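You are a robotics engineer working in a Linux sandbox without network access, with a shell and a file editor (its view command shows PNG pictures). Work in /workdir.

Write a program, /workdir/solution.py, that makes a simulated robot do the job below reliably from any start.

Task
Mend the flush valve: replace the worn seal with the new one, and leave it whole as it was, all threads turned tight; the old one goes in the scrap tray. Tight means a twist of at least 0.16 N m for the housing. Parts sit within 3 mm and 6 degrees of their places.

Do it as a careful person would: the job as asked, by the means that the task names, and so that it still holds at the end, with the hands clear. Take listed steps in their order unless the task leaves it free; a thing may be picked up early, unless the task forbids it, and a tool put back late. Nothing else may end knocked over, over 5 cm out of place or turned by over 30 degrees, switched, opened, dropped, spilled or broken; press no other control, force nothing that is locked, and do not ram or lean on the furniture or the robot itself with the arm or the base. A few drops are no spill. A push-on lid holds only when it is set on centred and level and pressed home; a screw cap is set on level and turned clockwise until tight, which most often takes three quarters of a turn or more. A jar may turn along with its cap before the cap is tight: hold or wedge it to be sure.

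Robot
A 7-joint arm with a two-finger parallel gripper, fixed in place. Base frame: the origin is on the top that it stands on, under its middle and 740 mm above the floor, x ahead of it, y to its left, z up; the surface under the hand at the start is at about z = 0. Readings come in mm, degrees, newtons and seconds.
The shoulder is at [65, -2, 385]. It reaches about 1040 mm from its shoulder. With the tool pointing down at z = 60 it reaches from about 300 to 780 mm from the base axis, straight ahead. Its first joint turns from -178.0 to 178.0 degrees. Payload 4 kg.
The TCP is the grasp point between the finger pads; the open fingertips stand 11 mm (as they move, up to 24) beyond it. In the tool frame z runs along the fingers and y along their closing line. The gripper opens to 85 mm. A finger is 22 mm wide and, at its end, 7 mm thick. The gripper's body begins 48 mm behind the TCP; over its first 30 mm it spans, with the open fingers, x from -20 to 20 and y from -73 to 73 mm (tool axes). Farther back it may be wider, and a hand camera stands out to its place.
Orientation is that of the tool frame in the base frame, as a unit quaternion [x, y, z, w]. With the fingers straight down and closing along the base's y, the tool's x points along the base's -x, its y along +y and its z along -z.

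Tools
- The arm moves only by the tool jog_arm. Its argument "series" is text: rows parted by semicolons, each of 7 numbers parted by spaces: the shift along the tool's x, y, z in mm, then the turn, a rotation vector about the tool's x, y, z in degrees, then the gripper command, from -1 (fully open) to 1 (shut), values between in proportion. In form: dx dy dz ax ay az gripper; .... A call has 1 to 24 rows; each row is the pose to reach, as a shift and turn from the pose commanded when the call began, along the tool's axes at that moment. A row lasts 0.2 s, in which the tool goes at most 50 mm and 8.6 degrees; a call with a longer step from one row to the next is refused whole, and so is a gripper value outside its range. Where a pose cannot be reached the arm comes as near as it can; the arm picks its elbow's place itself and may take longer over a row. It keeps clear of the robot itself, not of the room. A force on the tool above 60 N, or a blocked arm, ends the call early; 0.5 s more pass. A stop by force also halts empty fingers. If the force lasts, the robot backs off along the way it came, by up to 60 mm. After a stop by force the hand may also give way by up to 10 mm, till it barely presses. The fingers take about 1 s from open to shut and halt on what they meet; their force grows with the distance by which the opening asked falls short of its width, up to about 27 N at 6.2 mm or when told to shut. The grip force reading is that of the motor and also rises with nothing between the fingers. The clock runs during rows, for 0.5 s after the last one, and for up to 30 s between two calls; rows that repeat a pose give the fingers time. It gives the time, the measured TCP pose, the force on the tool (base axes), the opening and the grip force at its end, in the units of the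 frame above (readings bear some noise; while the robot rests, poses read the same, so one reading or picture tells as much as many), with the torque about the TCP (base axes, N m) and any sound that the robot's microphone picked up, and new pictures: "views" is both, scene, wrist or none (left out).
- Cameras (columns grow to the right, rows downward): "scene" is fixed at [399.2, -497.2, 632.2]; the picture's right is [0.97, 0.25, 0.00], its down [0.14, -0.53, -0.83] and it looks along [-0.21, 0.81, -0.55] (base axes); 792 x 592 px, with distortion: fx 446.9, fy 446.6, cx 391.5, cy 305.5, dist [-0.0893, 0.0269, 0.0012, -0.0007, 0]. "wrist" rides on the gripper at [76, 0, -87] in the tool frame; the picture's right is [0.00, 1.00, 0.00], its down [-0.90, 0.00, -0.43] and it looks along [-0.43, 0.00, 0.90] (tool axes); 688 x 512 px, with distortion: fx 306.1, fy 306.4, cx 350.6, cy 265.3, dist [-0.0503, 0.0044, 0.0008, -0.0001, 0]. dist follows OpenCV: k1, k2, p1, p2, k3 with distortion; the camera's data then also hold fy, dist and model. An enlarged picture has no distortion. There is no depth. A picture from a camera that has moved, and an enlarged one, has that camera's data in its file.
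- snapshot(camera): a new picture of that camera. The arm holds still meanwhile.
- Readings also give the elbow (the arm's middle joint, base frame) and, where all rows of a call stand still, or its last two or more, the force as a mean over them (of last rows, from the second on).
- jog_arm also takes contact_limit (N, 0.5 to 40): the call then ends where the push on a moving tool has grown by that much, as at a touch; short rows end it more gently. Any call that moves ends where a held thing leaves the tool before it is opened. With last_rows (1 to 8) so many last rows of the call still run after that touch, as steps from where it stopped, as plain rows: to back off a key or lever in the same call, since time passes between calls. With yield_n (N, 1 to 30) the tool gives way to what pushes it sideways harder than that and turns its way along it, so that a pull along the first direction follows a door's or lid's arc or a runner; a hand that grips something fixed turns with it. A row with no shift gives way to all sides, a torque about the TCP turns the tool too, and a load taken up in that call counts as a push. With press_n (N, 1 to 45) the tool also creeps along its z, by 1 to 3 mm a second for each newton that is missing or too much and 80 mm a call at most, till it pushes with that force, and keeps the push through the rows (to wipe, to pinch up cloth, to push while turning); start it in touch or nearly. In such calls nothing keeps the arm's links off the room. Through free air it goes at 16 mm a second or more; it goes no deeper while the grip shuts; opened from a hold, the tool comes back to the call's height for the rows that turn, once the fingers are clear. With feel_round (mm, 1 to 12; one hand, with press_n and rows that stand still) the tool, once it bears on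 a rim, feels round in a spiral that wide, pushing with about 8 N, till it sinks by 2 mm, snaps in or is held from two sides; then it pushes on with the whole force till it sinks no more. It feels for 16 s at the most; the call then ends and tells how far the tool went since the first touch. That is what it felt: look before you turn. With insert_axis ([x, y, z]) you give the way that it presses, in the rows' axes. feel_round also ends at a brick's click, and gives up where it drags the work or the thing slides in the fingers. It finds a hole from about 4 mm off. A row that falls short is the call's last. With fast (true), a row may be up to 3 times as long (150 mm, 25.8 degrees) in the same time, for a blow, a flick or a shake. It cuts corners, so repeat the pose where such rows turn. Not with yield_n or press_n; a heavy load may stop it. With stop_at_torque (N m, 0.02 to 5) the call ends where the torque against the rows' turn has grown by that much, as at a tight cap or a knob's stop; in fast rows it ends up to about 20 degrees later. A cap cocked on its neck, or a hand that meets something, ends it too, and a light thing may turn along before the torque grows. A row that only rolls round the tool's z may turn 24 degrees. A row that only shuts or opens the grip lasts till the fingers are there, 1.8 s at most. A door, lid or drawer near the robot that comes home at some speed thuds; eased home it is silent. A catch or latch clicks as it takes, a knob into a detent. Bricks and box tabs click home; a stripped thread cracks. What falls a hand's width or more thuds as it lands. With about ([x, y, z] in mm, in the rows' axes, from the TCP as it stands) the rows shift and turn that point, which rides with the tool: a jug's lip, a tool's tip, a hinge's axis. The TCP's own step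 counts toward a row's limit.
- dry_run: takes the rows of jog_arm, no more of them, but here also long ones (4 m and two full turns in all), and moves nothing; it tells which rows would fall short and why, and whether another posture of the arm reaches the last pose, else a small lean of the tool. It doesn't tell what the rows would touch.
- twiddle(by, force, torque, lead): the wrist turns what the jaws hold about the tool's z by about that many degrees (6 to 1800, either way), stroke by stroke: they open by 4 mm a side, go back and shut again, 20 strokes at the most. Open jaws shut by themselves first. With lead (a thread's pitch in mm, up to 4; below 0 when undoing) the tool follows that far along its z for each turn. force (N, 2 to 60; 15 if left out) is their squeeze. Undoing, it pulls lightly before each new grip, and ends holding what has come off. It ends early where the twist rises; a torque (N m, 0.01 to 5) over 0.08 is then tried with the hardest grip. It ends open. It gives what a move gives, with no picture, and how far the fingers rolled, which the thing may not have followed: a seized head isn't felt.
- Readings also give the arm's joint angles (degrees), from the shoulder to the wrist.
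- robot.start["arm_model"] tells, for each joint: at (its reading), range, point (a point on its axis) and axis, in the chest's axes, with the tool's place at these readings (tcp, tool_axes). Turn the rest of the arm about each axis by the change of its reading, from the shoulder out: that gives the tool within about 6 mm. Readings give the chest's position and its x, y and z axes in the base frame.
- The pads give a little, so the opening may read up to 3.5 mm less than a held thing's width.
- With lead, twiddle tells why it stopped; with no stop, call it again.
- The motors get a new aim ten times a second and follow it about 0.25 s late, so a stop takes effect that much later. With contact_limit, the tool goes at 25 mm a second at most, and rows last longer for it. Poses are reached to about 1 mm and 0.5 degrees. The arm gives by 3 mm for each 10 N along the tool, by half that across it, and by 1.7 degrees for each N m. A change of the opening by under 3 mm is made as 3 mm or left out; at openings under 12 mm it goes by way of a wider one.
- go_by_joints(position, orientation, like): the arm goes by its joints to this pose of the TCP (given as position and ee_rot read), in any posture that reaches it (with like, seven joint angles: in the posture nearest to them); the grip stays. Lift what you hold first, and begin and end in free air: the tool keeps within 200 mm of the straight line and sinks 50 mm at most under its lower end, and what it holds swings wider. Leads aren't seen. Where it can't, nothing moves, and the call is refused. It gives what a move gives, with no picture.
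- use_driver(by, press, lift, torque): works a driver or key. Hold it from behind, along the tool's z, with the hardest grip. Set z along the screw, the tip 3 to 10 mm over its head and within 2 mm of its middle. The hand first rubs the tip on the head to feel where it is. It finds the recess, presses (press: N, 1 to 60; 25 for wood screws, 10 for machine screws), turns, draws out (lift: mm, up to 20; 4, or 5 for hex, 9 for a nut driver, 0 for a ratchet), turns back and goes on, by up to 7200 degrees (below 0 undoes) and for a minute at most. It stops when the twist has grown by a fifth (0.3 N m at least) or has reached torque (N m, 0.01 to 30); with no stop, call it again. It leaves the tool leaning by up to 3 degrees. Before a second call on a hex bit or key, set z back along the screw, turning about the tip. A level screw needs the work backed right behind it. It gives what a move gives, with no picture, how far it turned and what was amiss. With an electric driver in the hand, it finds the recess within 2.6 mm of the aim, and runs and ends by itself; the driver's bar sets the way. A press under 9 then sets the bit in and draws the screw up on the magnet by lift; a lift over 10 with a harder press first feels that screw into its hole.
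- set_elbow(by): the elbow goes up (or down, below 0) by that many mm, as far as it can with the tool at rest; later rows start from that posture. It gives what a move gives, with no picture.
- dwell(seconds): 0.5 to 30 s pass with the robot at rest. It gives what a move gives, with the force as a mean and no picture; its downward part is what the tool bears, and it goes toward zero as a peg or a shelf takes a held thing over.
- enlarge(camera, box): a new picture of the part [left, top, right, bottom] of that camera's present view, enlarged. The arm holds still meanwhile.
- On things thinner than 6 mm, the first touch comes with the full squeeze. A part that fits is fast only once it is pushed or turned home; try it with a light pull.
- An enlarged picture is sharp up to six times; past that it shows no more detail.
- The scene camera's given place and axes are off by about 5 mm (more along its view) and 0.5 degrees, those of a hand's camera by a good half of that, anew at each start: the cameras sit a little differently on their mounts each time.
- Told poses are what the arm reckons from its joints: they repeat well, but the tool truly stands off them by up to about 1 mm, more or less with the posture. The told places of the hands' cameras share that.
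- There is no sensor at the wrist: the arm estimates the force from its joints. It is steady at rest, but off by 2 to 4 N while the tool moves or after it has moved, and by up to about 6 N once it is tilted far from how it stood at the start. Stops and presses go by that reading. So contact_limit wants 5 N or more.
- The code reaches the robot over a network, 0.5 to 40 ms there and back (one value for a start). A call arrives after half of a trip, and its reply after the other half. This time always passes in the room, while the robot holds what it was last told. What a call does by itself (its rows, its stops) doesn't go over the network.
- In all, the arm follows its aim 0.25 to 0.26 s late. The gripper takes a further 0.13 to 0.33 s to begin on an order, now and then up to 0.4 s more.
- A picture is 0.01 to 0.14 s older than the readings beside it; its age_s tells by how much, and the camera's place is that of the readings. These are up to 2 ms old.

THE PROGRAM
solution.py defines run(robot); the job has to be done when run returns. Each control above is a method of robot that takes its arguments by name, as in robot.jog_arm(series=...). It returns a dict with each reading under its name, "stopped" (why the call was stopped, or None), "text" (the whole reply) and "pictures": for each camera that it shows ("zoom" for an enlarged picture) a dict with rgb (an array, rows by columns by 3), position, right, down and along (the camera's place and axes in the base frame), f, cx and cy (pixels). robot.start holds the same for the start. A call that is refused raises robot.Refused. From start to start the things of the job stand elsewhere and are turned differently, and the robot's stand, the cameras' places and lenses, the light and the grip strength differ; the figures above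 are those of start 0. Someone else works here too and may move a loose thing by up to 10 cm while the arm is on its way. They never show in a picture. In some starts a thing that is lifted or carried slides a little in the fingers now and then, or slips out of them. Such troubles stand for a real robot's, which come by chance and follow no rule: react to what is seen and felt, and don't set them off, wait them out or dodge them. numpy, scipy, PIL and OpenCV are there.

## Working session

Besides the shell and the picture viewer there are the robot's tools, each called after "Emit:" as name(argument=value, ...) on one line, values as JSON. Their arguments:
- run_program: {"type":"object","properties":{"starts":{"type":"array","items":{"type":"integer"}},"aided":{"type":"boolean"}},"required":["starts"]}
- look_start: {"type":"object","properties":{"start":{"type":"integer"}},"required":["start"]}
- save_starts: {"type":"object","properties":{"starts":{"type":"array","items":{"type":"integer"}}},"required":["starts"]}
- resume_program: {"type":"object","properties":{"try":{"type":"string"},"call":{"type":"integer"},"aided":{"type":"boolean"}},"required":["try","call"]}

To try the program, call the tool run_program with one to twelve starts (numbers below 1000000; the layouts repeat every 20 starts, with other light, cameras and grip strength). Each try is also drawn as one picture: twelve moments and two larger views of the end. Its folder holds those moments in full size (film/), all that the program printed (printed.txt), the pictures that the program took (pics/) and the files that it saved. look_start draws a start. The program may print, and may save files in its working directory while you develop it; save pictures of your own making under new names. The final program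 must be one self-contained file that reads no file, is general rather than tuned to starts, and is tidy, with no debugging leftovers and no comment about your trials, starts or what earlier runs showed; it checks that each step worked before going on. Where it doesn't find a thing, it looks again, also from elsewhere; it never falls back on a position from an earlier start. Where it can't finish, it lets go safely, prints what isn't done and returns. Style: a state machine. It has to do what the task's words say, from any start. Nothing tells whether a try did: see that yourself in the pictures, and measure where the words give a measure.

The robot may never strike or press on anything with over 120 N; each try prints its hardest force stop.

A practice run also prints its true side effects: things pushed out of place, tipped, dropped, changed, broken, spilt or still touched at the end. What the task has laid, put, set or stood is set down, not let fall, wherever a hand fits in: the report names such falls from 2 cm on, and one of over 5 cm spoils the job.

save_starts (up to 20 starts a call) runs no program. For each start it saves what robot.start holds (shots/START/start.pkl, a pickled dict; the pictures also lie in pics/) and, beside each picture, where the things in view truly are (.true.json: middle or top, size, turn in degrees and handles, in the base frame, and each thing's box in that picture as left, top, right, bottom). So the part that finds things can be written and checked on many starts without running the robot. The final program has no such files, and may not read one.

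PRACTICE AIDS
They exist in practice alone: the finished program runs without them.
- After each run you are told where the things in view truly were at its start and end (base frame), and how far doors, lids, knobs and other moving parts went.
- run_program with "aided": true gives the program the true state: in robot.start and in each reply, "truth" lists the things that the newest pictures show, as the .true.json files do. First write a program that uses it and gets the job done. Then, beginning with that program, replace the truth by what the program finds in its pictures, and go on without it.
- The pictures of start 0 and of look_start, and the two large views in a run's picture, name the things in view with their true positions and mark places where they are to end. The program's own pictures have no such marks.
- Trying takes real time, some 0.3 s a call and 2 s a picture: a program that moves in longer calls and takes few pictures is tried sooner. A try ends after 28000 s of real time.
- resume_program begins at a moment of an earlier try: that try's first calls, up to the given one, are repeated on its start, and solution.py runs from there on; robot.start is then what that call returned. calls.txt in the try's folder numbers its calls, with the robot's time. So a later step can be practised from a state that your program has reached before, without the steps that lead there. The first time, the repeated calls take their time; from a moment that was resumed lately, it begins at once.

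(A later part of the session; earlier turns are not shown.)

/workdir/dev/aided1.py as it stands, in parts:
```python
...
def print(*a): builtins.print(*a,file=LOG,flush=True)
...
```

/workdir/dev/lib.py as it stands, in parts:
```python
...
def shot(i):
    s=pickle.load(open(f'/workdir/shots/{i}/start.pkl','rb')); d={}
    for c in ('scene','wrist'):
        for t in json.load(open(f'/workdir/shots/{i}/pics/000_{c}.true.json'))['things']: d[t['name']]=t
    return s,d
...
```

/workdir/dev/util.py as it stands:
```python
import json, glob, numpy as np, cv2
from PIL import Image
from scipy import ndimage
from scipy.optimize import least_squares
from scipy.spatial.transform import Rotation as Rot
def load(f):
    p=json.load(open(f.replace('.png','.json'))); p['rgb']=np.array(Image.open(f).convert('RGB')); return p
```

```bash
cd /workdir; cat src/15_shapes.py src/20_bench.py src/30_arm.py
```

```text
# ---------------------------------------------------------------- round parts in pictures

def turn_between(a, b):
    """The shortest rotation that takes the unit vector a to b."""
    normal = np.cross(a, b)
    sine = np.linalg.norm(normal)
    about = normal / sine if sine > 1e-9 else np.array([1.0, 0.0, 0.0])
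    return Rot.from_rotvec(about * np.arctan2(sine, np.dot(a, b)))


@dataclass
class Pose:
    """Where a round part is: the middle of its foot, its axis, and how a grip has squashed it."""
    foot: np.ndarray
    axis: np.ndarray = field(default_factory=UP.copy)
    squash: np.ndarray = field(default_factory=lambda: np.zeros((3, 3)))

    @property
    def tilt(self):
        return np.degrees(np.arccos(np.clip(self.axis[2], -1, 1)))

    @property
    def frame(self):
        return (np.eye(3) - self.squash) @ turn_between(UP, self.axis).as_matrix()

    def point(self, height):
        return self.foot + height * self.axis

    def place(self, local):
        return self.foot + local @ self.frame.T

    def moved(self, position, rotation):
        """This pose, taken from a frame at that position and rotation to the frame that holds it."""
        turn = rotation.as_matrix()
        return Pose(position + turn @ self.foot, turn @ self.axis, turn @ self.squash @ turn.T)


def circle(radius, height, count=48):
    angles = np.linspace(0, 2 * np.pi, count, endpoint=False)
    return np.column_stack([radius * np.cos(angles), radius * np.sin(angles), np.full(count, height)])


def silhouette(view, profile, pose):
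    rings = [pose.place(circle(r, h)) for r, h in profile]
    return view.fill(np.vstack(pair) for pair in zip(rings, rings[1:]))


def overlap(view, part, pose, ignored):
    """How well the part's colour fills its silhouette and no more, from 0 to 1."""
    mask = silhouette(view, part.coloured or part.profile, pose)
    seen = mask & ~ignored
    if seen.sum() < max(0.35 * mask.sum(), 12):
        return 0.0
    reach = 2 * int(0.2 * np.sqrt(mask.sum())) + 3
    near = cv2.dilate(mask.astype(np.uint8), np.ones((reach, reach), np.uint8)) > 0
    colour = (view.signal(part.colour) > 0) & near & ~ignored
    if part.coloured:
        seen &= colour | ~silhouette(view, [p for p in part.profile if p[0] < part.radius][-3:], pose)
    return (seen & colour).sum() / max((seen | colour).sum(), 1)


def search(view, part, middles, axis, ignored):
    """The likeliest few poses of a part, by its colour, of those with this axis and these middles."""
    profile = part.coloured or part.profile
    low, high = profile[0][1], profile[-1][1]
    pose = Pose(-axis * (low + high) / 2, axis)
    tinted = pose.place(np.vstack([circle(0.9 * r, h, 12) for r, h in profile]))
    whole = pose.place(np.vstack([circle(0.9 * r, h, 12) for r, h in part.profile]))
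    colour = (view.signal(part.colour) > 0) & ~ignored
    near = cv2.dilate(colour.astype(np.uint8), np.ones((9, 9), np.uint8)) > 0
    pixels = view.project(middles)
    middles = middles[view.shows(pixels) & view.lookup(near, pixels)][:20000]
    scores = view.lookup(colour, view.project(middles[:, None] + tinted)).mean(axis=1)
    scores -= view.lookup(view.signal("wood") > 0, view.project(middles[:, None] + whole)).mean(axis=1)
    found = []
    while len(found) < 3 and len(scores) and scores.max() > 0.15:
        close = np.linalg.norm(middles - middles[np.argmax(scores)], axis=1) < part.radius
        best = close & (scores > scores.max() - 0.03)
        found.append(Pose(pose.foot + middles[best].mean(axis=0), axis))
        scores[close] = -1.0
    return found


def contour(view, part, pose):
    """The points of a part that make edges in a picture, in its own frame, and the edges' ways."""
    eye = np.linalg.solve(pose.frame, view.position - pose.foot)
    points = [circle(r, h, 24 + int(3 * r)) for r, h in part.profile]
    ways = [np.cross(UP, ring) for ring in points]
    away, toward = np.hypot(*eye[:2]), np.arctan2(eye[1], eye[0])
    for (radius, low), (_, high) in zip(part.profile, part.profile[1:]):
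        if high - low > 5 and away > radius:
            for angle in toward + np.arccos(radius / away) * np.array([-1, 1]):
                heights = np.arange(low + 1.5, high - 1, 2.5)
                points.append(at(radius * np.array([np.cos(angle), np.sin(angle)]), 0) + np.outer(heights, UP))
                ways.append(np.tile(UP, (len(heights), 1)))
    points, ways = np.vstack(points), np.vstack(ways)
    steps = np.concatenate([np.arange(-3, 3, 0.3), np.arange(3, 150, 1.5)])
    rays = points[:, None] + unit(eye - points)[:, None] * steps[:, None]
    radii, heights = np.transpose(part.profile)
    inside = np.hypot(rays[..., 0], rays[..., 1]) < np.interp(rays[..., 2], heights, radii, 0, 0) - 0.03
    keep = ~inside.any(axis=1) & ~((points[:, 2] > part.loose[0]) & (points[:, 2] < part.loose[1]))
    rims = [circle(r, h, 40) for r, h in part.rims if eye[2] > h + 0.5 * away]
    return np.vstack([points[keep], *rims]), unit(np.vstack([ways[keep], *(np.cross(UP, r) for r in rims)]))


def fit(view, part, guess, freedom, closing=np.zeros(3)):
    """Fits a part to the edges in a picture. Gives its pose and the share of its contour found.

    freedom: how far it may be off sideways, in height, in tilt and in squash along closing.
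    """
    spread = np.array([freedom[0], freedom[0], freedom[1], freedom[2], freedom[2], freedom[3]])
    pivot = min(part.grip, part.height)

    def posed(change):
        shift, tip, squash = np.split(change * spread, [3, 5])
        axis = Rot.from_rotvec(guess.frame[:, :2] @ tip, degrees=True).apply(guess.axis)
        return Pose(guess.point(pivot) + shift - pivot * axis, axis,
                    guess.squash + squash * np.outer(closing, closing))

    change, found = np.zeros(6), 0.0
    scale = view.scale(guess.point(pivot))
    for window in (5.0, 3.5, 2.0, 1.2, 0.8, 0.8):
        pose = posed(change)
        points, ways = contour(view, part, pose)
        pixels = view.project(pose.place(points))
        normals = unit(view.project(pose.place(points + 0.1 * ways)) - pixels)[:, ::-1] * [1, -1]
        usable = view.shows(pixels, 4) & ~view.lookup(view.hidden, pixels)
        if usable.sum() < 15:
            return guess, 0.0
        points, pixels, normals = points[usable], pixels[usable], normals[usable]
        reach = max(window * scale, 2.0)
        offsets, strength = view.edges_along(pixels, normals, reach)
        edges = pixels + normals * offsets[:, None]
        clear = np.clip(strength / CLEAR_EDGE - 0.5, 0, 1)

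        def misses(trial):
            return ((view.project(posed(trial).place(points)) - edges) * normals).sum(axis=1)

        for _ in range(3):
            miss = misses(change)
            slopes = np.column_stack([(misses(change + 0.01 * e) - miss) / 0.01 for e in np.eye(6)])
            weights = clear / (1 + (miss / (0.3 * reach)) ** 2) ** 2 * 400 / scale ** 2 / len(miss)
            change = change - np.linalg.solve(slopes.T * weights @ slopes + np.eye(6),
                                              slopes.T * weights @ miss + change)
        found = np.mean((np.abs(misses(change)) < max(0.4 * scale, 0.9)) & (strength > CLEAR_EDGE))
    return posed(change), found


def fingertips(width):
    """How far the fingertips stand beyond the TCP at an opening."""
    return 24.0 - 13.0 * (width / FULL_OPENING) ** 2.5


def hand_hulls(width):
    """Convex bodies that cover what the hand's camera sees of the gripper, in the tool frame."""
    def plate(half, inner, outer, z):
        return [(x, y, z) for x in (-half, half) for y in (inner, outer)]

    pad, tip = width / 2, fingertips(width)
    finger = [plate(12.5, pad - 0.5, pad + 9, tip + 1.5) + plate(12.5, pad - 0.5, pad + 9, tip - 40),
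              plate(14, pad + 5, pad + 16, tip - 13) + plate(19, pad + 2, pad + 28, tip - 46),
              plate(19, pad + 2, pad + 28, tip - 44) + plate(19, 9, 72, -68)]
    body = plate(10, -50, 50, -47) + plate(41, -50, 50, -65)
    return [np.array(hull) * [1, side, 1] for hull in finger for side in (-1, 1)] + [np.array(body)]


def camera_mount(sightings):
    """The correction of the hand's camera, and the place of a fixed point, from (view, point) pairs.

    The points were measured with the uncorrected camera; their height is known and is held.
    """
    height = SLEEVE.seat

    def misses(unknown):
        mount, place = unknown[:6], at(unknown[6:8], height + unknown[8])
        terms = [unknown[:3] / 3.0, unknown[3:6] / 0.35, unknown[8:] / 0.7]
        for view, point in sightings:
            view.remount(mount)
            seen = (point - view.told_position) @ view.told_axes
            miss = (place - view.position) @ view.axes - seen
            depth = miss @ unit(seen)
            terms += [(miss - depth * unit(seen)) / 0.25, [depth / (4e-5 * seen @ seen)]]
        return np.concatenate(terms)

    start = np.concatenate([np.zeros(6), np.mean([point[:2] for _, point in sightings], axis=0), [0]])
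    solved = least_squares(misses, start)
    return solved.x[:6], solved.x[6:8], np.sqrt(np.mean(solved.fun ** 2))

# ---------------------------------------------------------------- the bench

class Bench:
    """A map of the bench top, made of the cells that some picture showed bare."""

    CELL = 10.0
    SPAN = 1100.0

    def __init__(self):
        ticks = np.arange(-self.SPAN, self.SPAN, self.CELL)
        x, y = np.meshgrid(ticks, ticks, indexing="ij")
        self.cells = np.dstack([x, y, np.zeros_like(x)])
        self.bare = np.zeros(x.shape, bool)
        self.to_edge = self.to_tall = np.zeros(x.shape)

    def add(self, view):
        points = self.cells.reshape(-1, 3)
        pixels = view.project(points)
        ahead = unit(points - view.position) @ view.axes[:, 2] > 0.5
        bare = ahead & view.shows(pixels) & view.lookup(view.signal("wood") > 0, pixels)
        self.bare |= ndimage.binary_opening(bare.reshape(self.bare.shape), np.ones((2, 2)))

    def survey(self, known):
        """Measures the room round each cell. What hides the top, known things aside, counts as tall."""
        labels, count = ndimage.label(self.bare)
        sizes = ndimage.sum(self.bare, labels, range(1, count + 1))
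        top = labels == 1 + np.argmax(sizes)
        hull = np.zeros(top.shape, np.uint8)
        cv2.fillConvexPoly(hull, cv2.convexHull(np.argwhere(top)[:, ::-1].astype(np.int32)), 1)
        hidden = (hull > 0) & ~top
        for xy, radius in known:
            hidden &= self.distance(xy) > radius
        hidden = ndimage.binary_opening(hidden, np.ones((4, 4)))
        self.to_edge = ndimage.distance_transform_edt(hull) * self.CELL
        self.to_tall = ndimage.distance_transform_edt(~hidden) * self.CELL

    def distance(self, xy):
        return np.linalg.norm(self.cells[..., :2] - xy[:2], axis=2)

    def lookup(self, table, points):
        index = np.round((np.asarray(points)[..., :2] + self.SPAN) / self.CELL).astype(int)
        index = index.clip(0, len(table) - 1)
        return table[index[..., 0], index[..., 1]]

    def free_spot(self, valve, keep_off):
        """The place near the valve with most room; keep_off holds (place, wanted distance)."""
        radius = self.distance(np.zeros(2))
        room = [1.5 * (self.to_edge - 75), self.to_tall - 125, radius - 340, 690 - radius]
        room += [self.distance(xy) - wanted for xy, wanted in keep_off]
        score = np.minimum(np.min(room, axis=0), 25) - 0.08 * self.distance(valve)
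        return self.cells[np.unravel_index(np.argmax(score), score.shape)][:2]

# ---------------------------------------------------------------- the arm

def azimuth(point):
    return np.degrees(np.arctan2(point[1], point[0]))


def wrapped(angle):
    return (angle + 180.0) % 360.0 - 180.0


def pointing_down(point, twist=0.0, lean=0.0):
    """The tool over a point. Untwisted, its camera is on the far side; a lean tips it outward."""
    return (Rot.from_euler("z", azimuth(point), degrees=True)
            * Rot.from_euler("y", -lean, degrees=True)
            * Rot.from_euler("z", twist, degrees=True) * Rot.from_quat([1, 0, 0, 0]))


class Arm:
    """Moves the tool in the base frame, always starting from its measured pose."""

    def __init__(self, robot):
        self.robot = robot
        self.reply = robot.start
        self.opening = FULL_OPENING

    @property
    def position(self):
        return np.array(self.reply["position"], float)

    @property
    def rotation(self):
        return Rot.from_quat(self.reply["ee_rot"])

    @property
    def width(self):
        return self.reply["grip_width"]

    def series(self, poses):
        origin, back = self.position, self.rotation.inv()
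        grip = np.clip(1 - 2 * self.opening / FULL_OPENING, -1, 1)
        rows = [(*back.apply(p - origin), *(back * r).as_rotvec(degrees=True), grip) for p, r in poses]
        return ";".join(" ".join(f"{value:.3f}" for value in row) for row in rows)

    def jog(self, poses, **options):
        """Runs rows; tells whether they all ran to their end."""
        self.reply = self.robot.jog_arm(series=self.series(poses), **options)
        return not self.reply["stopped"] and "out of reach" not in self.reply["text"]

    def turn_to(self, rotation):
        """The turn to a rotation as a swing of the tool's axis and a roll that the last joint allows."""
        here, there = self.rotation.apply(UP), rotation.apply(UP)
        swing = turn_between(here, there)
        roll = ((swing * self.rotation).inv() * rotation).as_rotvec(degrees=True)[2]
        return swing.as_rotvec(degrees=True), roll

    def move(self, position, rotation=None, step=45.0, **options):
        """Goes along a straight line; tells whether it got there."""
        while True:
            start, held = self.position, self.rotation
            swing, roll = self.turn_to(held if rotation is None else rotation)
            last_joint = self.reply["joint angles"][6] - wrapped(azimuth(position) - azimuth(start))
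            if abs(roll) > 45:
                roll = last_joint - wrapped(last_joint - roll)
            rows = int(max(np.linalg.norm(position - start) / step,
                           (np.linalg.norm(swing) + abs(roll)) / 8.0)) + 1
            shares = np.arange(1, min(rows, 20) + 1) / rows
            poses = [(start + s * (position - start),
                      Rot.from_rotvec(s * swing, degrees=True) * held
                      * Rot.from_euler("z", s * roll, degrees=True)) for s in shares]
            if not self.jog(poses, **options):
                return False
            if rows <= 20:
                return True

    def settle(self, position, rotation, tolerance=0.4):
        """Corrects the pose until its reading is close."""
        for _ in range(4):
            off = np.linalg.norm(position - self.position)
            turned = np.degrees((rotation * self.rotation.inv()).magnitude())
            if off < tolerance and turned < 0.3:
                return
            self.move(position, rotation)

    def feel_to(self, position, rotation=None, limit=TOUCH):
        """Goes slowly toward a position; tells whether it met something on the way."""
        return not self.move(position, rotation, step=5.0, contact_limit=limit)

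    def open_to(self, opening):
        self.opening = opening
        self.jog([(self.position, self.rotation)])

    def reaches(self, position, rotation):
        text = self.robot.dry_run(series=self.series([(position, rotation)]))["text"]
        return "short" not in text

    def twiddle(self, **options):
        self.reply = self.robot.twiddle(**options)
        return self.reply["stopped"] or ""
```

```bash
cd /workdir; cat dev/aided1.py; cat dev/lib.py; cat mk.sh; cat mont.py
```

```text
import json, builtins
LOG=open('log.txt','w')
def print(*a): builtins.print(*a,file=LOG,flush=True)
class Dev:
    def __init__(s, robot):
        s.r=robot; s.a=Arm(robot); s.T={}; s.n=0; s.upd(robot.start); s.tint={}
        s.bench=Bench()
        for c,p in robot.start['pictures'].items():
            s.tint[c]=wood_tint(p['rgb']); s.bench.add(View(p,s.tint[c]))
        jog=s.a.jog
        def j(poses,**kw):
            ok=jog(poses,**kw)
            if not ok: print('      !',s.a.reply['time'],s.a.position,(s.a.reply['stopped'] or s.a.reply['text'][:200])[:110])
            if 'sound' in s.a.reply: print('      SOUND',s.a.reply['time'],s.a.reply['sound'])
            s.upd(s.a.reply)
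            return ok
        s.a.jog=j
    def upd(s,r):
        for t in r.get('truth',[]): s.T[t['name']]=t
    def c(s,n):
        t=s.T[n]; return np.array(t.get('centre') or t.get('top'),float)
    def snap(s,tag,cam='wrist'):
        r=s.r.snapshot(camera=cam); s.upd(r); s.n+=1
        p=r['pictures'][cam]
        return View(p,s.tint[cam])
    def log(s,tag,part=None):
        a=s.a; x=''
        if part:
            t=s.T[part.name]; x=f"{part.name} c={t['centre']} tilt={t['tilt']} yaw={t['yaw']} rel={np.round(a.rotation.inv().apply(s.c(part.name)-a.position),1)}"
        print(f"[{tag}] t={a.reply['time']} p={a.position} j7={a.reply['joint angles'][6]} w={a.width} gf={a.reply['grip_force']} {x}")
    def travel(s,p,R,safe):
        a=s.a; z=max(safe,p[2])
        if a.position[2]<z-3: a.move(at(a.position,z))
        a.move(at(p,z),R)
        if z>p[2]: a.move(p,R)
    def twist(s,xy,part):
        best=None
        for tw in (0,45,-45,90,-90,135,-135):
            cam=at(xy,0)+pointing_down(xy,tw).apply([85,0,0])
            d=min([np.linalg.norm(cam[:2]-s.c(n)[:2])-30 for n in ('housing','piston') if n!=part.name and np.linalg.norm(s.c(n)[:2]-xy[:2])>20]+[s.bench.lookup(s.bench.to_tall,cam),70])
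            if best is None or d>best[0]: best=(d,tw)
        return best[1]
    def pick(s,part,safe):
        a=s.a; n=part.name
        for k in range(3):
            c=s.c(n); z=c[2]-part.height/2; z=part.seat if z>20 else 0
            R=pointing_down(c,s.twist(c,part))
            top=z+part.height if part is not HOUSING or z==0 else 184
            if a.opening<84: a.open_to(85)
            s.travel(at(c,top+45),R,safe if k==0 else 0); s.snap('look'); s.log('look',part)
            if np.linalg.norm(s.c(n)-c)<3: break
            print('   MOVED',n,c,s.c(n))
        c=s.c(n); seal=part in (NEW_SEAL,WORN_SEAL)
        if part is not HOUSING: a.open_to(part.width+(11 if seal else 24))
        a.settle(at(c,top+45),R)
        if seal:
            a.move(at(c,z+42),R); a.feel_to(at(c,z+20),R); s.log('touch'); a.move(at(c,a.position[2]+(0.8 if z==0 else 2)),R)
        else:
            a.move(at(c,top+14),R); a.feel_to(at(c,z+part.grip),R)
        if part is HOUSING and z>0:
            a.settle(at(c,z+part.grip),R)
            for k in range(3):
                why=a.twiddle(by=-900,force=25,lead=-4); print('   twiddle',why,a.reply.get('fingers rolled'),a.position,a.width)
                if 'come off' in why: break
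            a.opening=0
        else: a.open_to(17.5 if part is NEW_SEAL else 0)
        s.snap('gripped'); s.log('gripped',part)
        a.move(at(a.position,(part.clear if z>0 else 30)+part.grip)); s.snap('lifted'); s.log('lifted',part)
        return s.holding(part)
    def holding(s,part):
        ok=np.linalg.norm(s.c(part.name)-s.a.position)<part.grip+20 and np.linalg.norm((s.c(part.name)-s.a.position)[:2])<20
        if not ok: print('   LOST',part.name); s.snap('lost','scene'); s.log('lost',part)
        return ok
    def place(s,part,xy,z,safe,lean=0):
        a=s.a; R=pointing_down(xy,s.twist(xy,part) if lean==0 else 0,lean)
        over=(part.clear if z>20 else 35)+part.grip
        s.travel(at(xy,over),R,safe); s.snap('over'); s.log('over',part)
        if part is WORN_SEAL:
            s.snap('x','scene'); print('   tray',s.c('scrap'),xy); 
            if np.linalg.norm(s.c('scrap')[:2]-xy[:2])>5: print('   MOVED tray'); xy=s.c('scrap'); s.travel(at(xy,over),R,0)
        if not s.holding(part): return False
        a.settle(at(xy,over),R)
        a.feel_to(at(xy,z+part.grip-12),R); s.snap('down'); s.log('down',part)
        if part is HOUSING and z>0:
            for k in range(2):
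                why=a.twiddle(by=700 if k==0 else 200,force=20,lead=4,torque=0.45); print('   twiddle',why,a.reply.get('fingers rolled'),a.position,a.width)
                if 'rose' in why: break
            a.open_to(85)
        else: a.open_to(min(85,part.width+(11 if part.height<20 else 24)))
        a.move(at(a.position,z+part.height+(80 if part is HOUSING else 45))); a.open_to(85); s.snap('left'); s.log('left',part)
        return True

def run(robot):
    d=Dev(robot); a=d.a
    V=d.c('housing')[:2]; out=unit(V)
    p=at(V+out*60,430); d.travel(p,pointing_down(p,0,20),430); d.bench.add(d.snap('overview')); d.log('overview')
    for tw,h,off in ((-110,250,0),(110,250,0),(0,330,40)):
        p=at(V+off*np.array([-out[1],out[0]]),h); a.move(p,pointing_down(p,tw)); d.bench.add(d.snap('cal')); d.log('cal')
    d.bench.survey([(V,130),(d.c('new seal'),50),(d.c('scrap'),110)])
    keep=[(V,150),(d.c('new seal'),160),(d.c('scrap'),170)]; spots={}
    for part in (HOUSING,PISTON,SLEEVE):
        spots[part]=d.bench.free_spot(V,keep); keep.append((spots[part],105))
    print('spots',list(spots.values()))
    im=np.dstack([d.bench.bare*120,(d.bench.to_tall==0)*255,(d.bench.to_edge>0)*80]).astype(np.uint8)
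    for q,_ in keep: cv2.circle(im,tuple(int((x+1100)/10) for x in q[1::-1]),2,(255,255,255),-1)
    cv2.imwrite('map.png',im[70:220,50:220])
    print(robot.dry_run(series=a.series([(at(out*900,40),pointing_down(V))]))['text'])
    print(robot.dry_run(series=a.series([(at(out*600,40),pointing_down(V))]))['text'])
    tray=d.c('scrap'); lean=max(0,(np.hypot(*tray[:2])-740)/5)
    for part,xy,z,s1,s2 in ((SLEEVE,spots[SLEEVE],0,0,240),(HOUSING,spots[HOUSING],0,230,315),(PISTON,spots[PISTON],0,230,260),(WORN_SEAL,None,4,190,190),
                          (NEW_SEAL,V,42,190,190),(PISTON,V,46,190,260),(HOUSING,V,30,230,315),(SLEEVE,V,149,230,240)):
        if not d.pick(part,s1): return
        if not d.place(part,d.c('scrap') if xy is None else xy,z,s2,lean if xy is None else 0): return
    a.move(at(a.position,330)); d.snap('end','scene')
import sys, pickle, json, glob, os
sys.path.insert(0,'/workdir/dev')
from util import load
from PIL import Image
for f in sorted(glob.glob('/workdir/src/[0-8]*.py')): exec(compile(open(f).read(),f,'exec'))
def shot(i):
    s=pickle.load(open(f'/workdir/shots/{i}/start.pkl','rb')); d={}
    for c in ('scene','wrist'):
        for t in json.load(open(f'/workdir/shots/{i}/pics/000_{c}.true.json'))['things']: d[t['name']]=t
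    return s,d
def grid(ims,cols,out,scale=1):
    ims=[cv2.resize(i,None,fx=scale,fy=scale,interpolation=cv2.INTER_AREA) for i in ims]
    h=max(i.shape[0] for i in ims); w=max(i.shape[1] for i in ims)
    W=np.zeros((h*((len(ims)+cols-1)//cols),w*cols,3),np.uint8)
    for k,i in enumerate(ims): W[k//cols*h:k//cols*h+i.shape[0],k%cols*w:k%cols*w+i.shape[1]]=i
    Image.fromarray(W).save(out)
PAL=dict(wood=(120,80,40),yellow=(255,255,0),red=(255,0,0),orange=(255,140,0),green=(0,255,0),pale=(220,220,255))
def classes(v):
    im=np.zeros_like(v.rgb)
    for n in ('wood','pale','orange','yellow','red','green'): im[v.signal(n)>0]=PAL[n]
    return im
import re
def toolpose(p):
    """tool pose from a wrist picture's told camera"""
    A=np.column_stack([p['right'],p['down'],p['along']]); c,s=0.9026,0.4305
    B=np.column_stack([[0,1,0],[-c,0,-s],[-s,0,c]])
    R=Rot.from_matrix(A@B.T); return np.array(p['position'])-R.apply([76,0,-87]),R
def entries(d):
    pics=sorted(glob.glob(d+'/pics/*_wrist.png'))[1:]
    L=[l for l in open(d+'/log.txt' if os.path.exists(d+'/log.txt') else d+'/printed.txt') if re.match(r'\[(overview|cal|look|gripped|lifted|over|down|left)\]',l)]
    out=[]
    for f,l in zip(pics,L):
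        m=re.search(r'gf=\S+ (.*) c=(\[.*?\]) tilt=(\d+)',l)
        out.append(dict(f=f,tag=l[1:l.index(']')],w=float(re.search(r' w=(\S+)',l)[1]),name=m and m[1],c=m and np.array(eval(m[2])),tilt=m and int(m[3])))
    return out
def wview(f,w,tint,mount=np.zeros(6)):
    p=load(f); v=View(p,tint,mount); P,R=toolpose(p); v.hidden=v.fill(P+R.apply(h) for h in hand_hulls(w)); v.P,v.R=P,R; return v
PARTS={p.name:p for p in (SLEEVE,HOUSING,PISTON,NEW_SEAL,WORN_SEAL)}
def overlay(v,part=None,pose=None,k=1,crop=False):
    im=cv2.resize(v.rgb,None,fx=k,fy=k,interpolation=cv2.INTER_CUBIC)
    cs,_=cv2.findContours(cv2.resize(v.hidden.astype(np.uint8),None,fx=k,fy=k,interpolation=cv2.INTER_NEAREST),cv2.RETR_LIST,cv2.CHAIN_APPROX_NONE); cv2.drawContours(im,cs,-1,(255,0,255),1)
    if pose is not None:
        q=v.project(pose.place(contour(v,part,pose)[0]))
        for x in (q+.5)*k-.5: cv2.circle(im,(int(round(x[0])),int(round(x[1]))),1,(0,255,255),-1)
        if crop:
            c=(q.min(0)+q.max(0))/2*k; h=(q.max(0)-q.min(0)).max()*k*.6
            im=cv2.resize(cv2.getRectSubPix(im,(int(2*h),int(2*h)),tuple(map(float,c))),(crop,crop),interpolation=cv2.INTER_AREA)
    return im
#!/bin/bash
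# src + dev helper class + experiment from stdin
cat src/[0-3]*.py <(sed '/^def run/,$d' dev/aided1.py | grep -v -e '^LOG' -e '^def print') - > solution.py
import sys
from PIL import Image, ImageDraw
def mont(out, files, cols=2, scale=1.0):
    ims=[Image.open(f).convert('RGB') for f in files]
    w=int(max(i.width for i in ims)*scale); h=int(max(i.height for i in ims)*scale)
    rows=(len(ims)+cols-1)//cols
    W=Image.new('RGB',(w*cols,h*rows))
    for k,i in enumerate(ims):
        i=i.resize((int(i.width*scale),int(i.height*scale)),Image.LANCZOS)
        ImageDraw.Draw(i).text((3,3),'/'.join(files[k].split('/')[-3:]),fill=(0,255,0))
        W.paste(i,((k%cols)*w,(k//cols)*h))
    W.save(out)
if __name__=='__main__':
    mont(sys.argv[1], sys.argv[4:], int(sys.argv[2]), float(sys.argv[3]))
```

```bash
cd /workdir; python3 mont.py /tmp/m.png 4 0.5 $(for i in 0 1 2 3 4 5 6 7 8 9 10 11; do echo shots/$i/pics/000_scene.png; done); cat dev/util.py; cat pr.sh; ls runs | tail -40; cat runs/016_start5/log.txt | cut -c1-200
```

```text
import json, glob, numpy as np, cv2
from PIL import Image
from scipy import ndimage
from scipy.optimize import least_squares
from scipy.spatial.transform import Rotation as Rot
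def load(f):
    p=json.load(open(f.replace('.png','.json'))); p['rgb']=np.array(Image.open(f).convert('RGB')); return p
#!/bin/bash
d=${1:-$(ls -d runs/* | sort | tail -1)}
cat $d/printed.txt | grep -v -e truth | sed -e 's/T=\[[^]]*\]//' -e 's/rerr=\[[^]]*\]//' -e 's/ err=\[[^]]*\]//' | cut -c1-${2:-150}
002_start0
003_start0
004_start0
005_start0
006_start0
007_start0
008_start0
009_start0
010_start0
011_start0
012_start0
013_start0
014_start0
015_start1
015_start2
016_start10
016_start11
016_start3
016_start4
016_start5
016_start6
016_start7
016_start8
016_start9
017_start6
018_start6
019_start6
020_start3
021_start3
022_start3
023_start3
024_start3
025_start5
026_start3
[overview] t=7.4 p=[559.1  62.7 430.8] j7=-18.7 w=85.1 gf=0.0 
[cal] t=11.4 p=[500.2  55.  249.7] j7=-121.1 w=85.1 gf=0.0 
[cal] t=18.2 p=[499.5  55.2 249.7] j7=62.6 w=85.1 gf=0.0 
[cal] t=21.6 p=[495.9  96.3 330.6] j7=-26.7 w=85.1 gf=0.1 
spots [array([360., 160.]), array([400., -90.]), array([380., 290.])]
would fall short: row 1 (row 1: joint 4 at its end (1 is at the shoulder); short by 131.0 mm and 1.0 degrees; no clear posture reaches the last pose from here)
every row is in reach
[look] t=23.0 p=[500.3  53.9 243.5] j7=-30.3 w=85.1 gf=0.0 overflow sleeve c=[500.0, 55.0, 174.0] tilt=0 yaw=0.0 rel=[-0.4 -1.3 69.5]
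[gripped] t=31.6 p=[500.1  55.3 184.8] j7=-35.0 w=36.9 gf=21.2 overflow sleeve c=[500.0, 55.0, 174.0] tilt=0 yaw=0.0 rel=[-0.2  0.2 10.8]
[lifted] t=32.6 p=[500.2  54.7 233.3] j7=-30.9 w=36.9 gf=20.2 overflow sleeve c=[500.0, 54.0, 223.0] tilt=0 yaw=0.0 rel=[-0.3  0.7 10.3]
[over] t=36.5 p=[379.6 288.5  71.1] j7=-53.3 w=36.9 gf=19.9 overflow sleeve c=[379.0, 288.0, 61.0] tilt=0 yaw=30.0 rel=[-0.8  0.  10.1]
      ! 41.9 [380.5 290.3  35.4] stopped in row 9: the force on the tool changed by as much as was asked; the commanded pose now lies on the ro
[down] t=41.9 p=[380.5 290.3  35.4] j7=-56.7 w=36.9 gf=21.3 overflow sleeve c=[380.0, 290.0, 25.0] tilt=0 yaw=31.0 rel=[-0.6 -0.  10.4]
[left] t=45.5 p=[380.  289.9  95. ] j7=-50.2 w=85.1 gf=0.1 overflow sleeve c=[379.0, 289.0, 25.0] tilt=0 yaw=31.0 rel=[-1.   0.4 70. ]
[look] t=49.6 p=[500.2  55.3 229.2] j7=-31.5 w=85.1 gf=0.1 housing c=[500.0, 55.0, 90.0] tilt=0 yaw=0.0 rel=[ -0.2   0.3 139.2]
   twiddle it has come off its thread and is still held -580.0 [501.2  54.8 153. ] 57.6
[gripped] t=99.9 p=[501.2  54.8 153. ] j7=165.8 w=57.6 gf=20.5 housing c=[500.0, 55.0, 101.0] tilt=0 yaw=-140.0 rel=[ 1.1  0.4 52. ]
[lifted] t=101.3 p=[500.9  54.8 312.7] j7=171.9 w=57.6 gf=20.3 housing c=[500.0, 55.0, 261.0] tilt=0 yaw=-140.0 rel=[ 0.9  0.1 51.7]
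[over] t=108.9 p=[360.7 159.3 147.2] j7=-35.3 w=57.6 gf=20.8 housing c=[361.0, 160.0, 95.0] tilt=1 yaw=18.0 rel=[ 0.7 -0.7 52.2]
      ! 114.5 [359.6 160.8 111.6] stopped in row 9: the force on the tool changed by as much as was asked; the commanded pose now lies on the ro
[down] t=114.5 p=[359.6 160.8 111.6] j7=-39.2 w=57.6 gf=20.5 housing c=[359.0, 161.0, 60.0] tilt=0 yaw=18.0 rel=[-0.3 -0.6 51.6]
[left] t=117.8 p=[359.6 160.4 198.8] j7=-28.8 w=85.1 gf=0.1 housing c=[359.0, 162.0, 60.0] tilt=0 yaw=18.0 rel=[  0.4  -1.6 138.8]
[look] t=122.2 p=[499.8  54.3 229.4] j7=-18.3 w=85.1 gf=0.0 piston c=[500.0, 55.0, 115.0] tilt=0 yaw=0.0 rel=[  0.3  -0.2 114.4]
[gripped] t=130.7 p=[499.8  55.2 167.8] j7=-21.8 w=22.0 gf=20.8 piston c=[500.0, 55.0, 115.0] tilt=0 yaw=0.0 rel=[-0.2  0.2 52.8]
[lifted] t=131.4 p=[500.5  55.4 207.8] j7=-19.5 w=22.0 gf=21.0 piston c=[501.0, 55.0, 155.0] tilt=0 yaw=0.0 rel=[-0.1  0.4 52.8]
[over] t=134.9 p=[400.1 -89.9 156.9] j7=-17.8 w=22.0 gf=21.0 piston c=[399.0, -90.0, 104.0] tilt=0 yaw=-19.0 rel=[-1.1  0.3 52.9]
      ! 137.3 [400.2 -90.  121.7] stopped in row 9: the force on the tool changed by as much as was asked; the commanded pose now lies on the ro
[down] t=137.3 p=[400.2 -90.  121.7] j7=-20.0 w=22.0 gf=20.9 piston c=[400.0, -90.0, 69.0] tilt=0 yaw=-19.0 rel=[-0.2  0.  52.7]
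[left] t=141.0 p=[399.5 -90.2 183.1] j7=-15.3 w=84.7 gf=0.0 piston c=[399.0, -90.0, 69.0] tilt=0 yaw=-19.0 rel=[-8.000e-01 -1.000e-01  1.141e+02]
[look] t=145.5 p=[500.2  56.7  99.7] j7=-24.4 w=84.7 gf=0.0 worn seal c=[500.0, 55.0, 49.0] tilt=0 yaw=0.0 rel=[-0.3  1.5 50.7]
      ! 150.9 [499.9  55.5  69.7] stopped in row 5: the force on the tool changed by as much as was asked; the commanded pose now lies on the ro
[touch] t=150.9 p=[499.9  55.5  69.7] j7=-25.5 w=29.6 gf=0.3 
[gripped] t=152.8 p=[500.1  54.3  71.7] j7=-25.4 w=18.8 gf=21.1 worn seal c=[500.0, 54.0, 49.0] tilt=0 yaw=1.0 rel=[-0.3  0.2 22.7]
[lifted] t=153.7 p=[500.   54.3 110.6] j7=-23.5 w=16.0 gf=20.7 worn seal c=[500.0, 54.0, 87.0] tilt=0 yaw=0.0 rel=[-0.2  0.2 23.6]
[over] t=158.3 p=[838.1  87.6  62.9] j7=-12.8 w=16.0 gf=20.4 worn seal c=[846.0, 89.0, 40.0] tilt=20 yaw=-1.0 rel=[-0.5 -0.5 24.3]
   tray [839.  87.   4.] [839.  87.   4.]
      ! 163.6 [841.   86.9  36.7] stopped in row 9: the force on the tool changed by as much as was asked; the commanded pose now lies on the ro
[down] t=163.6 p=[841.   86.9  36.7] j7=-14.0 w=16.0 gf=20.9 worn seal c=[849.0, 88.0, 14.0] tilt=10 yaw=-2.0 rel=[-0.9 -0.3 24.1]
[left] t=168.9 p=[839.8  87.2  61.9] j7=-13.3 w=85.1 gf=0.1 worn seal c=[848.0, 88.0, 11.0] tilt=0 yaw=-2.0 rel=[-10.5   0.   50.5]
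[look] t=172.9 p=[642.5 -13.8  57.2] j7=-15.4 w=85.1 gf=0.0 new seal c=[642.0, -14.0, 7.0] tilt=0 yaw=-25.0 rel=[-0.3  0.2 50.2]
      ! 181.3 [641.5 -13.5  27.6] stopped in row 5: the force on the tool changed by as much as was asked; the commanded pose now lies on the ro
[touch] t=181.3 p=[641.5 -13.5  27.6] j7=-15.7 w=30.0 gf=0.2 
[gripped] t=183.3 p=[641.5 -14.3  28.5] j7=-15.5 w=18.8 gf=3.1 new seal c=[642.0, -14.0, 7.0] tilt=0 yaw=-26.0 rel=[ 0.6 -0.4 21.5]
[lifted] t=184.1 p=[641.7 -15.   58.1] j7=-15.0 w=18.8 gf=3.0 new seal c=[642.0, -15.0, 36.0] tilt=0 yaw=-26.0 rel=[ 0.4 -0.1 22.1]
[over] t=189.0 p=[499.8  55.7 112.5] j7=-22.1 w=18.8 gf=3.3 new seal c=[501.0, 56.0, 90.0] tilt=1 yaw=-17.0 rel=[ 1.1 -0.2 22.5]
      ! 193.6 [499.9  54.4  94.9] stopped in row 5: the force on the tool changed by as much as was asked; the commanded pose now lies on the ro
[down] t=193.6 p=[499.9  54.4  94.9] j7=-23.3 w=18.8 gf=2.8 new seal c=[500.0, 54.0, 73.0] tilt=0 yaw=-19.0 rel=[-0.1  0.4 21.9]
[left] t=197.2 p=[500.6  54.5 100.6] j7=-22.3 w=85.1 gf=0.1 new seal c=[500.0, 55.0, 49.0] tilt=0 yaw=-18.0 rel=[-0.6 -0.3 51.6]
[look] t=201.3 p=[398.8 -89.1 182.1] j7=-12.5 w=84.7 gf=0.0 piston c=[399.0, -90.0, 69.0] tilt=0 yaw=-19.0 rel=[  0.2   1.5 113.1]
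[gripped] t=210.9 p=[399.  -90.9 123.4] j7=-18.4 w=22.0 gf=21.0 piston c=[399.0, -91.0, 69.0] tilt=0 yaw=-19.0 rel=[ 0.  -0.  54.4]
[lifted] t=211.6 p=[398.2 -90.7 151.8] j7=-16.5 w=22.0 gf=20.9 piston c=[399.0, -90.0, 97.0] tilt=0 yaw=-19.0 rel=[ 0.6 -1.1 54.8]
[over] t=215.2 p=[499.7  53.9 207.9] j7=-18.4 w=22.0 gf=20.8 piston c=[500.0, 54.0, 154.0] tilt=0 yaw=0.0 rel=[-0.  -0.2 53.9]
      ! 220.9 [500.2  55.  169.5] stopped in row 10: the force on the tool changed by as much as was asked; the commanded pose now lies on the r
[down] t=220.9 p=[500.2  55.  169.5] j7=-20.0 w=22.0 gf=21.0 piston c=[500.0, 55.0, 115.0] tilt=0 yaw=0.0 rel=[-0.2  0.1 54.5]
[left] t=224.9 p=[499.6  54.6 229.2] j7=-16.7 w=84.7 gf=0.0 piston c=[500.0, 55.0, 115.0] tilt=0 yaw=0.0 rel=[ 4.000e-01 -1.000e-01  1.142e+02]
[look] t=228.0 p=[359.4 161.  163.6] j7=-31.4 w=84.7 gf=0.1 housing c=[359.0, 162.0, 60.0] tilt=0 yaw=18.0 rel=[  0.2  -1.  103.6]
[gripped] t=235.1 p=[359.3 161.8 113. ] j7=-36.4 w=57.6 gf=20.7 housing c=[359.0, 162.0, 60.0] tilt=0 yaw=18.0 rel=[-0.2 -0.4 53. ]
[lifted] t=235.8 p=[359.3 161.8 141.7] j7=-33.4 w=57.6 gf=21.1 housing c=[359.0, 162.0, 88.0] tilt=0 yaw=18.0 rel=[-0.2 -0.4 53.7]
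[over] t=240.8 p=[500.4  53.3 312.3] j7=-12.8 w=57.6 gf=20.7 housing c=[500.0, 53.0, 259.0] tilt=0 yaw=0.0 rel=[-0.4  0.4 53.3]
      ! 251.9 [500.2  55.2 148.8] stopped in row 15: the force on the tool changed by as much as was asked; the commanded pose now lies on the r
[down] t=251.9 p=[500.2  55.2 148.8] j7=-21.0 w=57.6 gf=20.9 housing c=[500.0, 55.0, 96.0] tilt=0 yaw=0.0 rel=[-0.4  0.3 52.8]
   twiddle the twist at the wrist rose to the torque asked for 531.0 [500.7  55.5 143.6] 72.4
[left] t=299.5 p=[500.   55.2 229.1] j7=-110.1 w=85.1 gf=0.0 housing c=[500.0, 55.0, 90.0] tilt=0 yaw=-178.0 rel=[ 8.000e-01 -1.000e-01  1.391e+02]
[look] t=306.1 p=[379.  289.8  95.7] j7=-16.4 w=85.1 gf=0.1 overflow sleeve c=[379.0, 289.0, 25.0] tilt=0 yaw=31.0 rel=[-0.6  0.6 70.7]
[gripped] t=314.0 p=[378.9 288.6  36.2] j7=-17.3 w=37.2 gf=20.6 overflow sleeve c=[379.0, 289.0, 25.0] tilt=0 yaw=31.0 rel=[ 0.3 -0.2 11.2]
[lifted] t=314.8 p=[379.3 289.4  66.4] j7=-16.8 w=37.2 gf=21.0 overflow sleeve c=[380.0, 290.0, 55.0] tilt=0 yaw=31.0 rel=[ 0.9 -0.1 11.4]
[over] t=320.3 p=[501.4  54.1 233.2] j7=-2.2 w=37.2 gf=20.8 overflow sleeve c=[502.0, 54.0, 222.0] tilt=0 yaw=-1.0 rel=[ 0.6  0.2 11.2]
      ! 326.2 [500.2  54.9 185.4] stopped in row 12: the force on the tool changed by as much as was asked; the commanded pose now lies on the r
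[down] t=326.2 p=[500.2  54.9 185.4] j7=-2.5 w=36.9 gf=21.0 overflow sleeve c=[501.0, 55.0, 174.0] tilt=0 yaw=-1.0 rel=[ 0.8 -0.  11.4]
[left] t=330.0 p=[500.3  55.1 244.6] j7=-2.2 w=85.1 gf=0.0 overflow sleeve c=[500.0, 55.0, 174.0] tilt=0 yaw=-1.0 rel=[-0.4  0.1 70.6]
```

View /tmp/m.png

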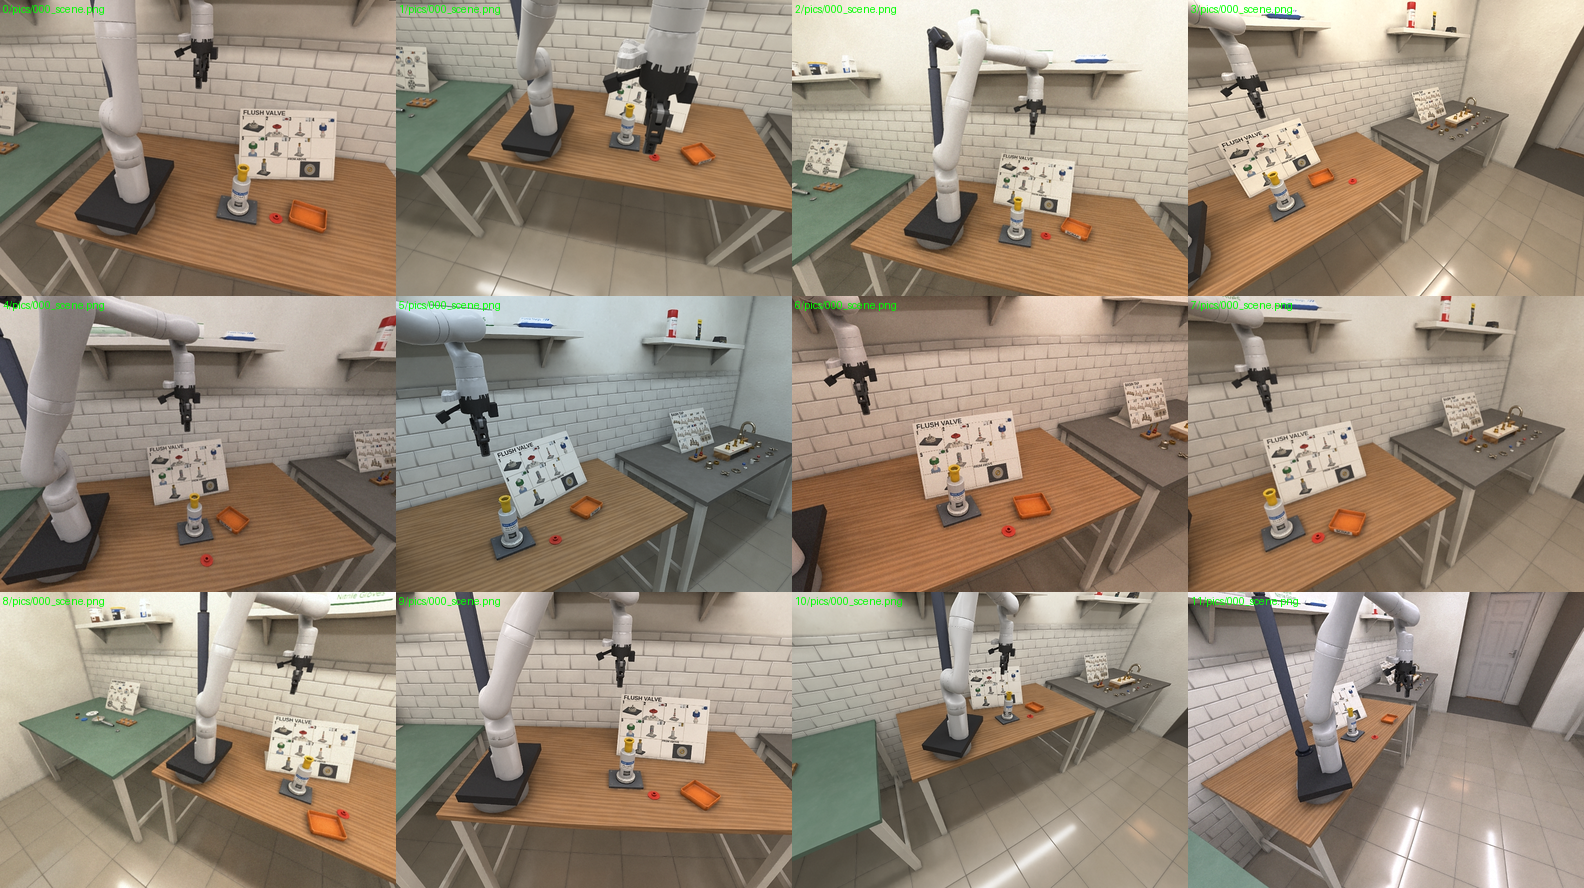

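```bash
cd /workdir; cat > /tmp/a.py <<'E'
exec(open('dev/lib.py').read())
for i in range(20):
    s,d=shot(i)
    g=lambda n:(np.round(d[n].get('centre') or d[n].get('top'))[:2].astype(int).tolist(), d[n].get('yaw')) if n in d else None
    print(i,'V',g('housing'),'N',g('new seal'),'T',g('scrap tray'),'L',g('leaflet'),'tcp',np.round(s['position']).tolist(), 'j7',s['joint angles'][6], 'cam',np.round(s['pictures']['scene']['position']).tolist())
print(d['leaflet']); print(d['scrap tray']); print(d.keys())
print(s.keys()); print(s['text'][:1500])
E
python3 /tmp/a.py; ls runs/016_start5/pics | head -50
```

```text
0 V ([400, 105], 0.0) N ([538, 97], -89.0) T None L None tcp [214.0, 310.0, 403.0] j7 116.4 cam [399.0, -497.0, 632.0]
1 V ([400, 105], 0.0) N ([538, 28], -84.0) T None L None tcp [443.0, -314.0, 383.0] j7 -135.1 cam [400.0, -648.0, 632.0]
2 V ([350, 55], 0.0) N ([485, 87], 132.0) T None L ([411, 368], -7.0) tcp [386.0, 280.0, 448.0] j7 138.8 cam [399.0, -647.0, 633.0]
3 V ([400, 55], 0.0) N ([733, 7], 179.0) T ([609, 136], 174.0) L ([454, 362], 9.0) tcp [448.0, 198.0, 412.0] j7 141.2 cam [402.0, -648.0, 632.0]
4 V ([500, 5], 0.0) N ([520, -129], -93.0) T None L ([529, 313], 6.0) tcp [490.0, 134.0, 439.0] j7 146.5 cam [401.0, -497.0, 633.0]
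5 V ([500, 55], 0.0) N ([642, -14], -25.0) T None L None tcp [460.0, 18.0, 405.0] j7 130.6 cam [402.0, -647.0, 633.0]
6 V ([550, 105], 0.0) N ([675, -53], 51.0) T None L None tcp [323.0, 327.0, 370.0] j7 127.5 cam [401.0, -497.0, 632.0]
7 V ([400, 5], 0.0) N ([504, -89], -174.0) T None L ([643, 252], -1.0) tcp [480.0, 255.0, 415.0] j7 140.2 cam [402.0, -647.0, 633.0]
8 V ([500, 105], 0.0) N ([697, 65], 107.0) T None L ([513, 339], 15.0) tcp [363.0, 282.0, 427.0] j7 134.9 cam [398.0, -647.0, 632.0]
9 V ([500, 105], 0.0) N ([606, 16], -132.0) T None L ([688, 359], -6.0) tcp [461.0, 288.0, 369.0] j7 138.3 cam [400.0, -647.0, 632.0]
10 V ([244, 393], 45.0) N ([401, 475], -26.0) T None L ([95, 640], 31.0) tcp [206.0, 369.0, 340.0] j7 110.4 cam [399.0, -647.0, 632.0]
11 V ([244, 393], 45.0) N ([375, 318], 105.0) T None L None tcp [449.0, 99.0, 366.0] j7 150.3 cam [51.0, -647.0, 632.0]
12 V ([550, 55], 0.0) N ([715, -52], -129.0) T None L None tcp [459.0, 22.0, 414.0] j7 131.9 cam [222.0, -648.0, 792.0]
13 V ([450, 105], 0.0) N ([439, -30], -53.0) T None L None tcp [439.0, -138.0, 424.0] j7 -154.1 cam [222.0, -498.0, 632.0]
14 V ([500, 105], 0.0) N ([720, 92], 126.0) T None L ([603, 386], -2.0) tcp [390.0, 244.0, 444.0] j7 137.8 cam [400.0, -647.0, 632.0]
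15 V ([550, 5], 0.0) N ([722, 16], -63.0) T None L ([691, 300], -3.0) tcp [489.0, 150.0, 374.0] j7 142.4 cam [399.0, -647.0, 632.0]
16 V ([500, 55], 0.0) N ([550, -94], -35.0) T None L ([600, 261], -4.0) tcp [398.0, 230.0, 428.0] j7 139.1 cam [400.0, -497.0, 632.0]
17 V ([385, 322], 45.0) N ([374, 511], 133.0) T None L None tcp [421.0, 158.0, 412.0] j7 140.0 cam [53.0, -498.0, 793.0]
18 V ([500, 105], 0.0) N ([452, -16], 164.0) T ([665, 122], -27.0) L None tcp [489.0, 29.0, 393.0] j7 149.6 cam [400.0, -646.0, 633.0]
19 V ([450, 5], 0.0) N ([591, -119], 40.0) T None L None tcp [435.0, -326.0, 407.0] j7 -132.9 cam [221.0, -498.0, 632.0]
000_scene.json
000_scene.png
000_wrist.json
000_wrist.png
005_wrist.json
005_wrist.png
008_wrist.json
008_wrist.png
012_wrist.json
012_wrist.png
014_wrist.json
014_wrist.png
018_wrist.json
018_wrist.png
029_wrist.json
029_wrist.png
031_wrist.json
031_wrist.png
036_wrist.json
036_wrist.png
043_wrist.json
043_wrist.png
047_wrist.json
047_wrist.png
052_wrist.json
052_wrist.png
062_wrist.json
062_wrist.png
064_wrist.json
064_wrist.png
069_wrist.json
069_wrist.png
076_wrist.json
076_wrist.png
080_wrist.json
080_wrist.png
085_wrist.json
085_wrist.png
095_wrist.json
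095_wrist.png
097_wrist.json
097_wrist.png
102_wrist.json
102_wrist.png
104_wrist.json
104_wrist.png
109_wrist.json
109_wrist.png
113_wrist.json
113_wrist.pngTraceback (most recent call last):
  File "/tmp/a.py", line 6, in <module>
    print(d['leaflet']); print(d['scrap tray']); print(d.keys())
          ~^^^^^^^^^^^
KeyError: 'leaflet'
```

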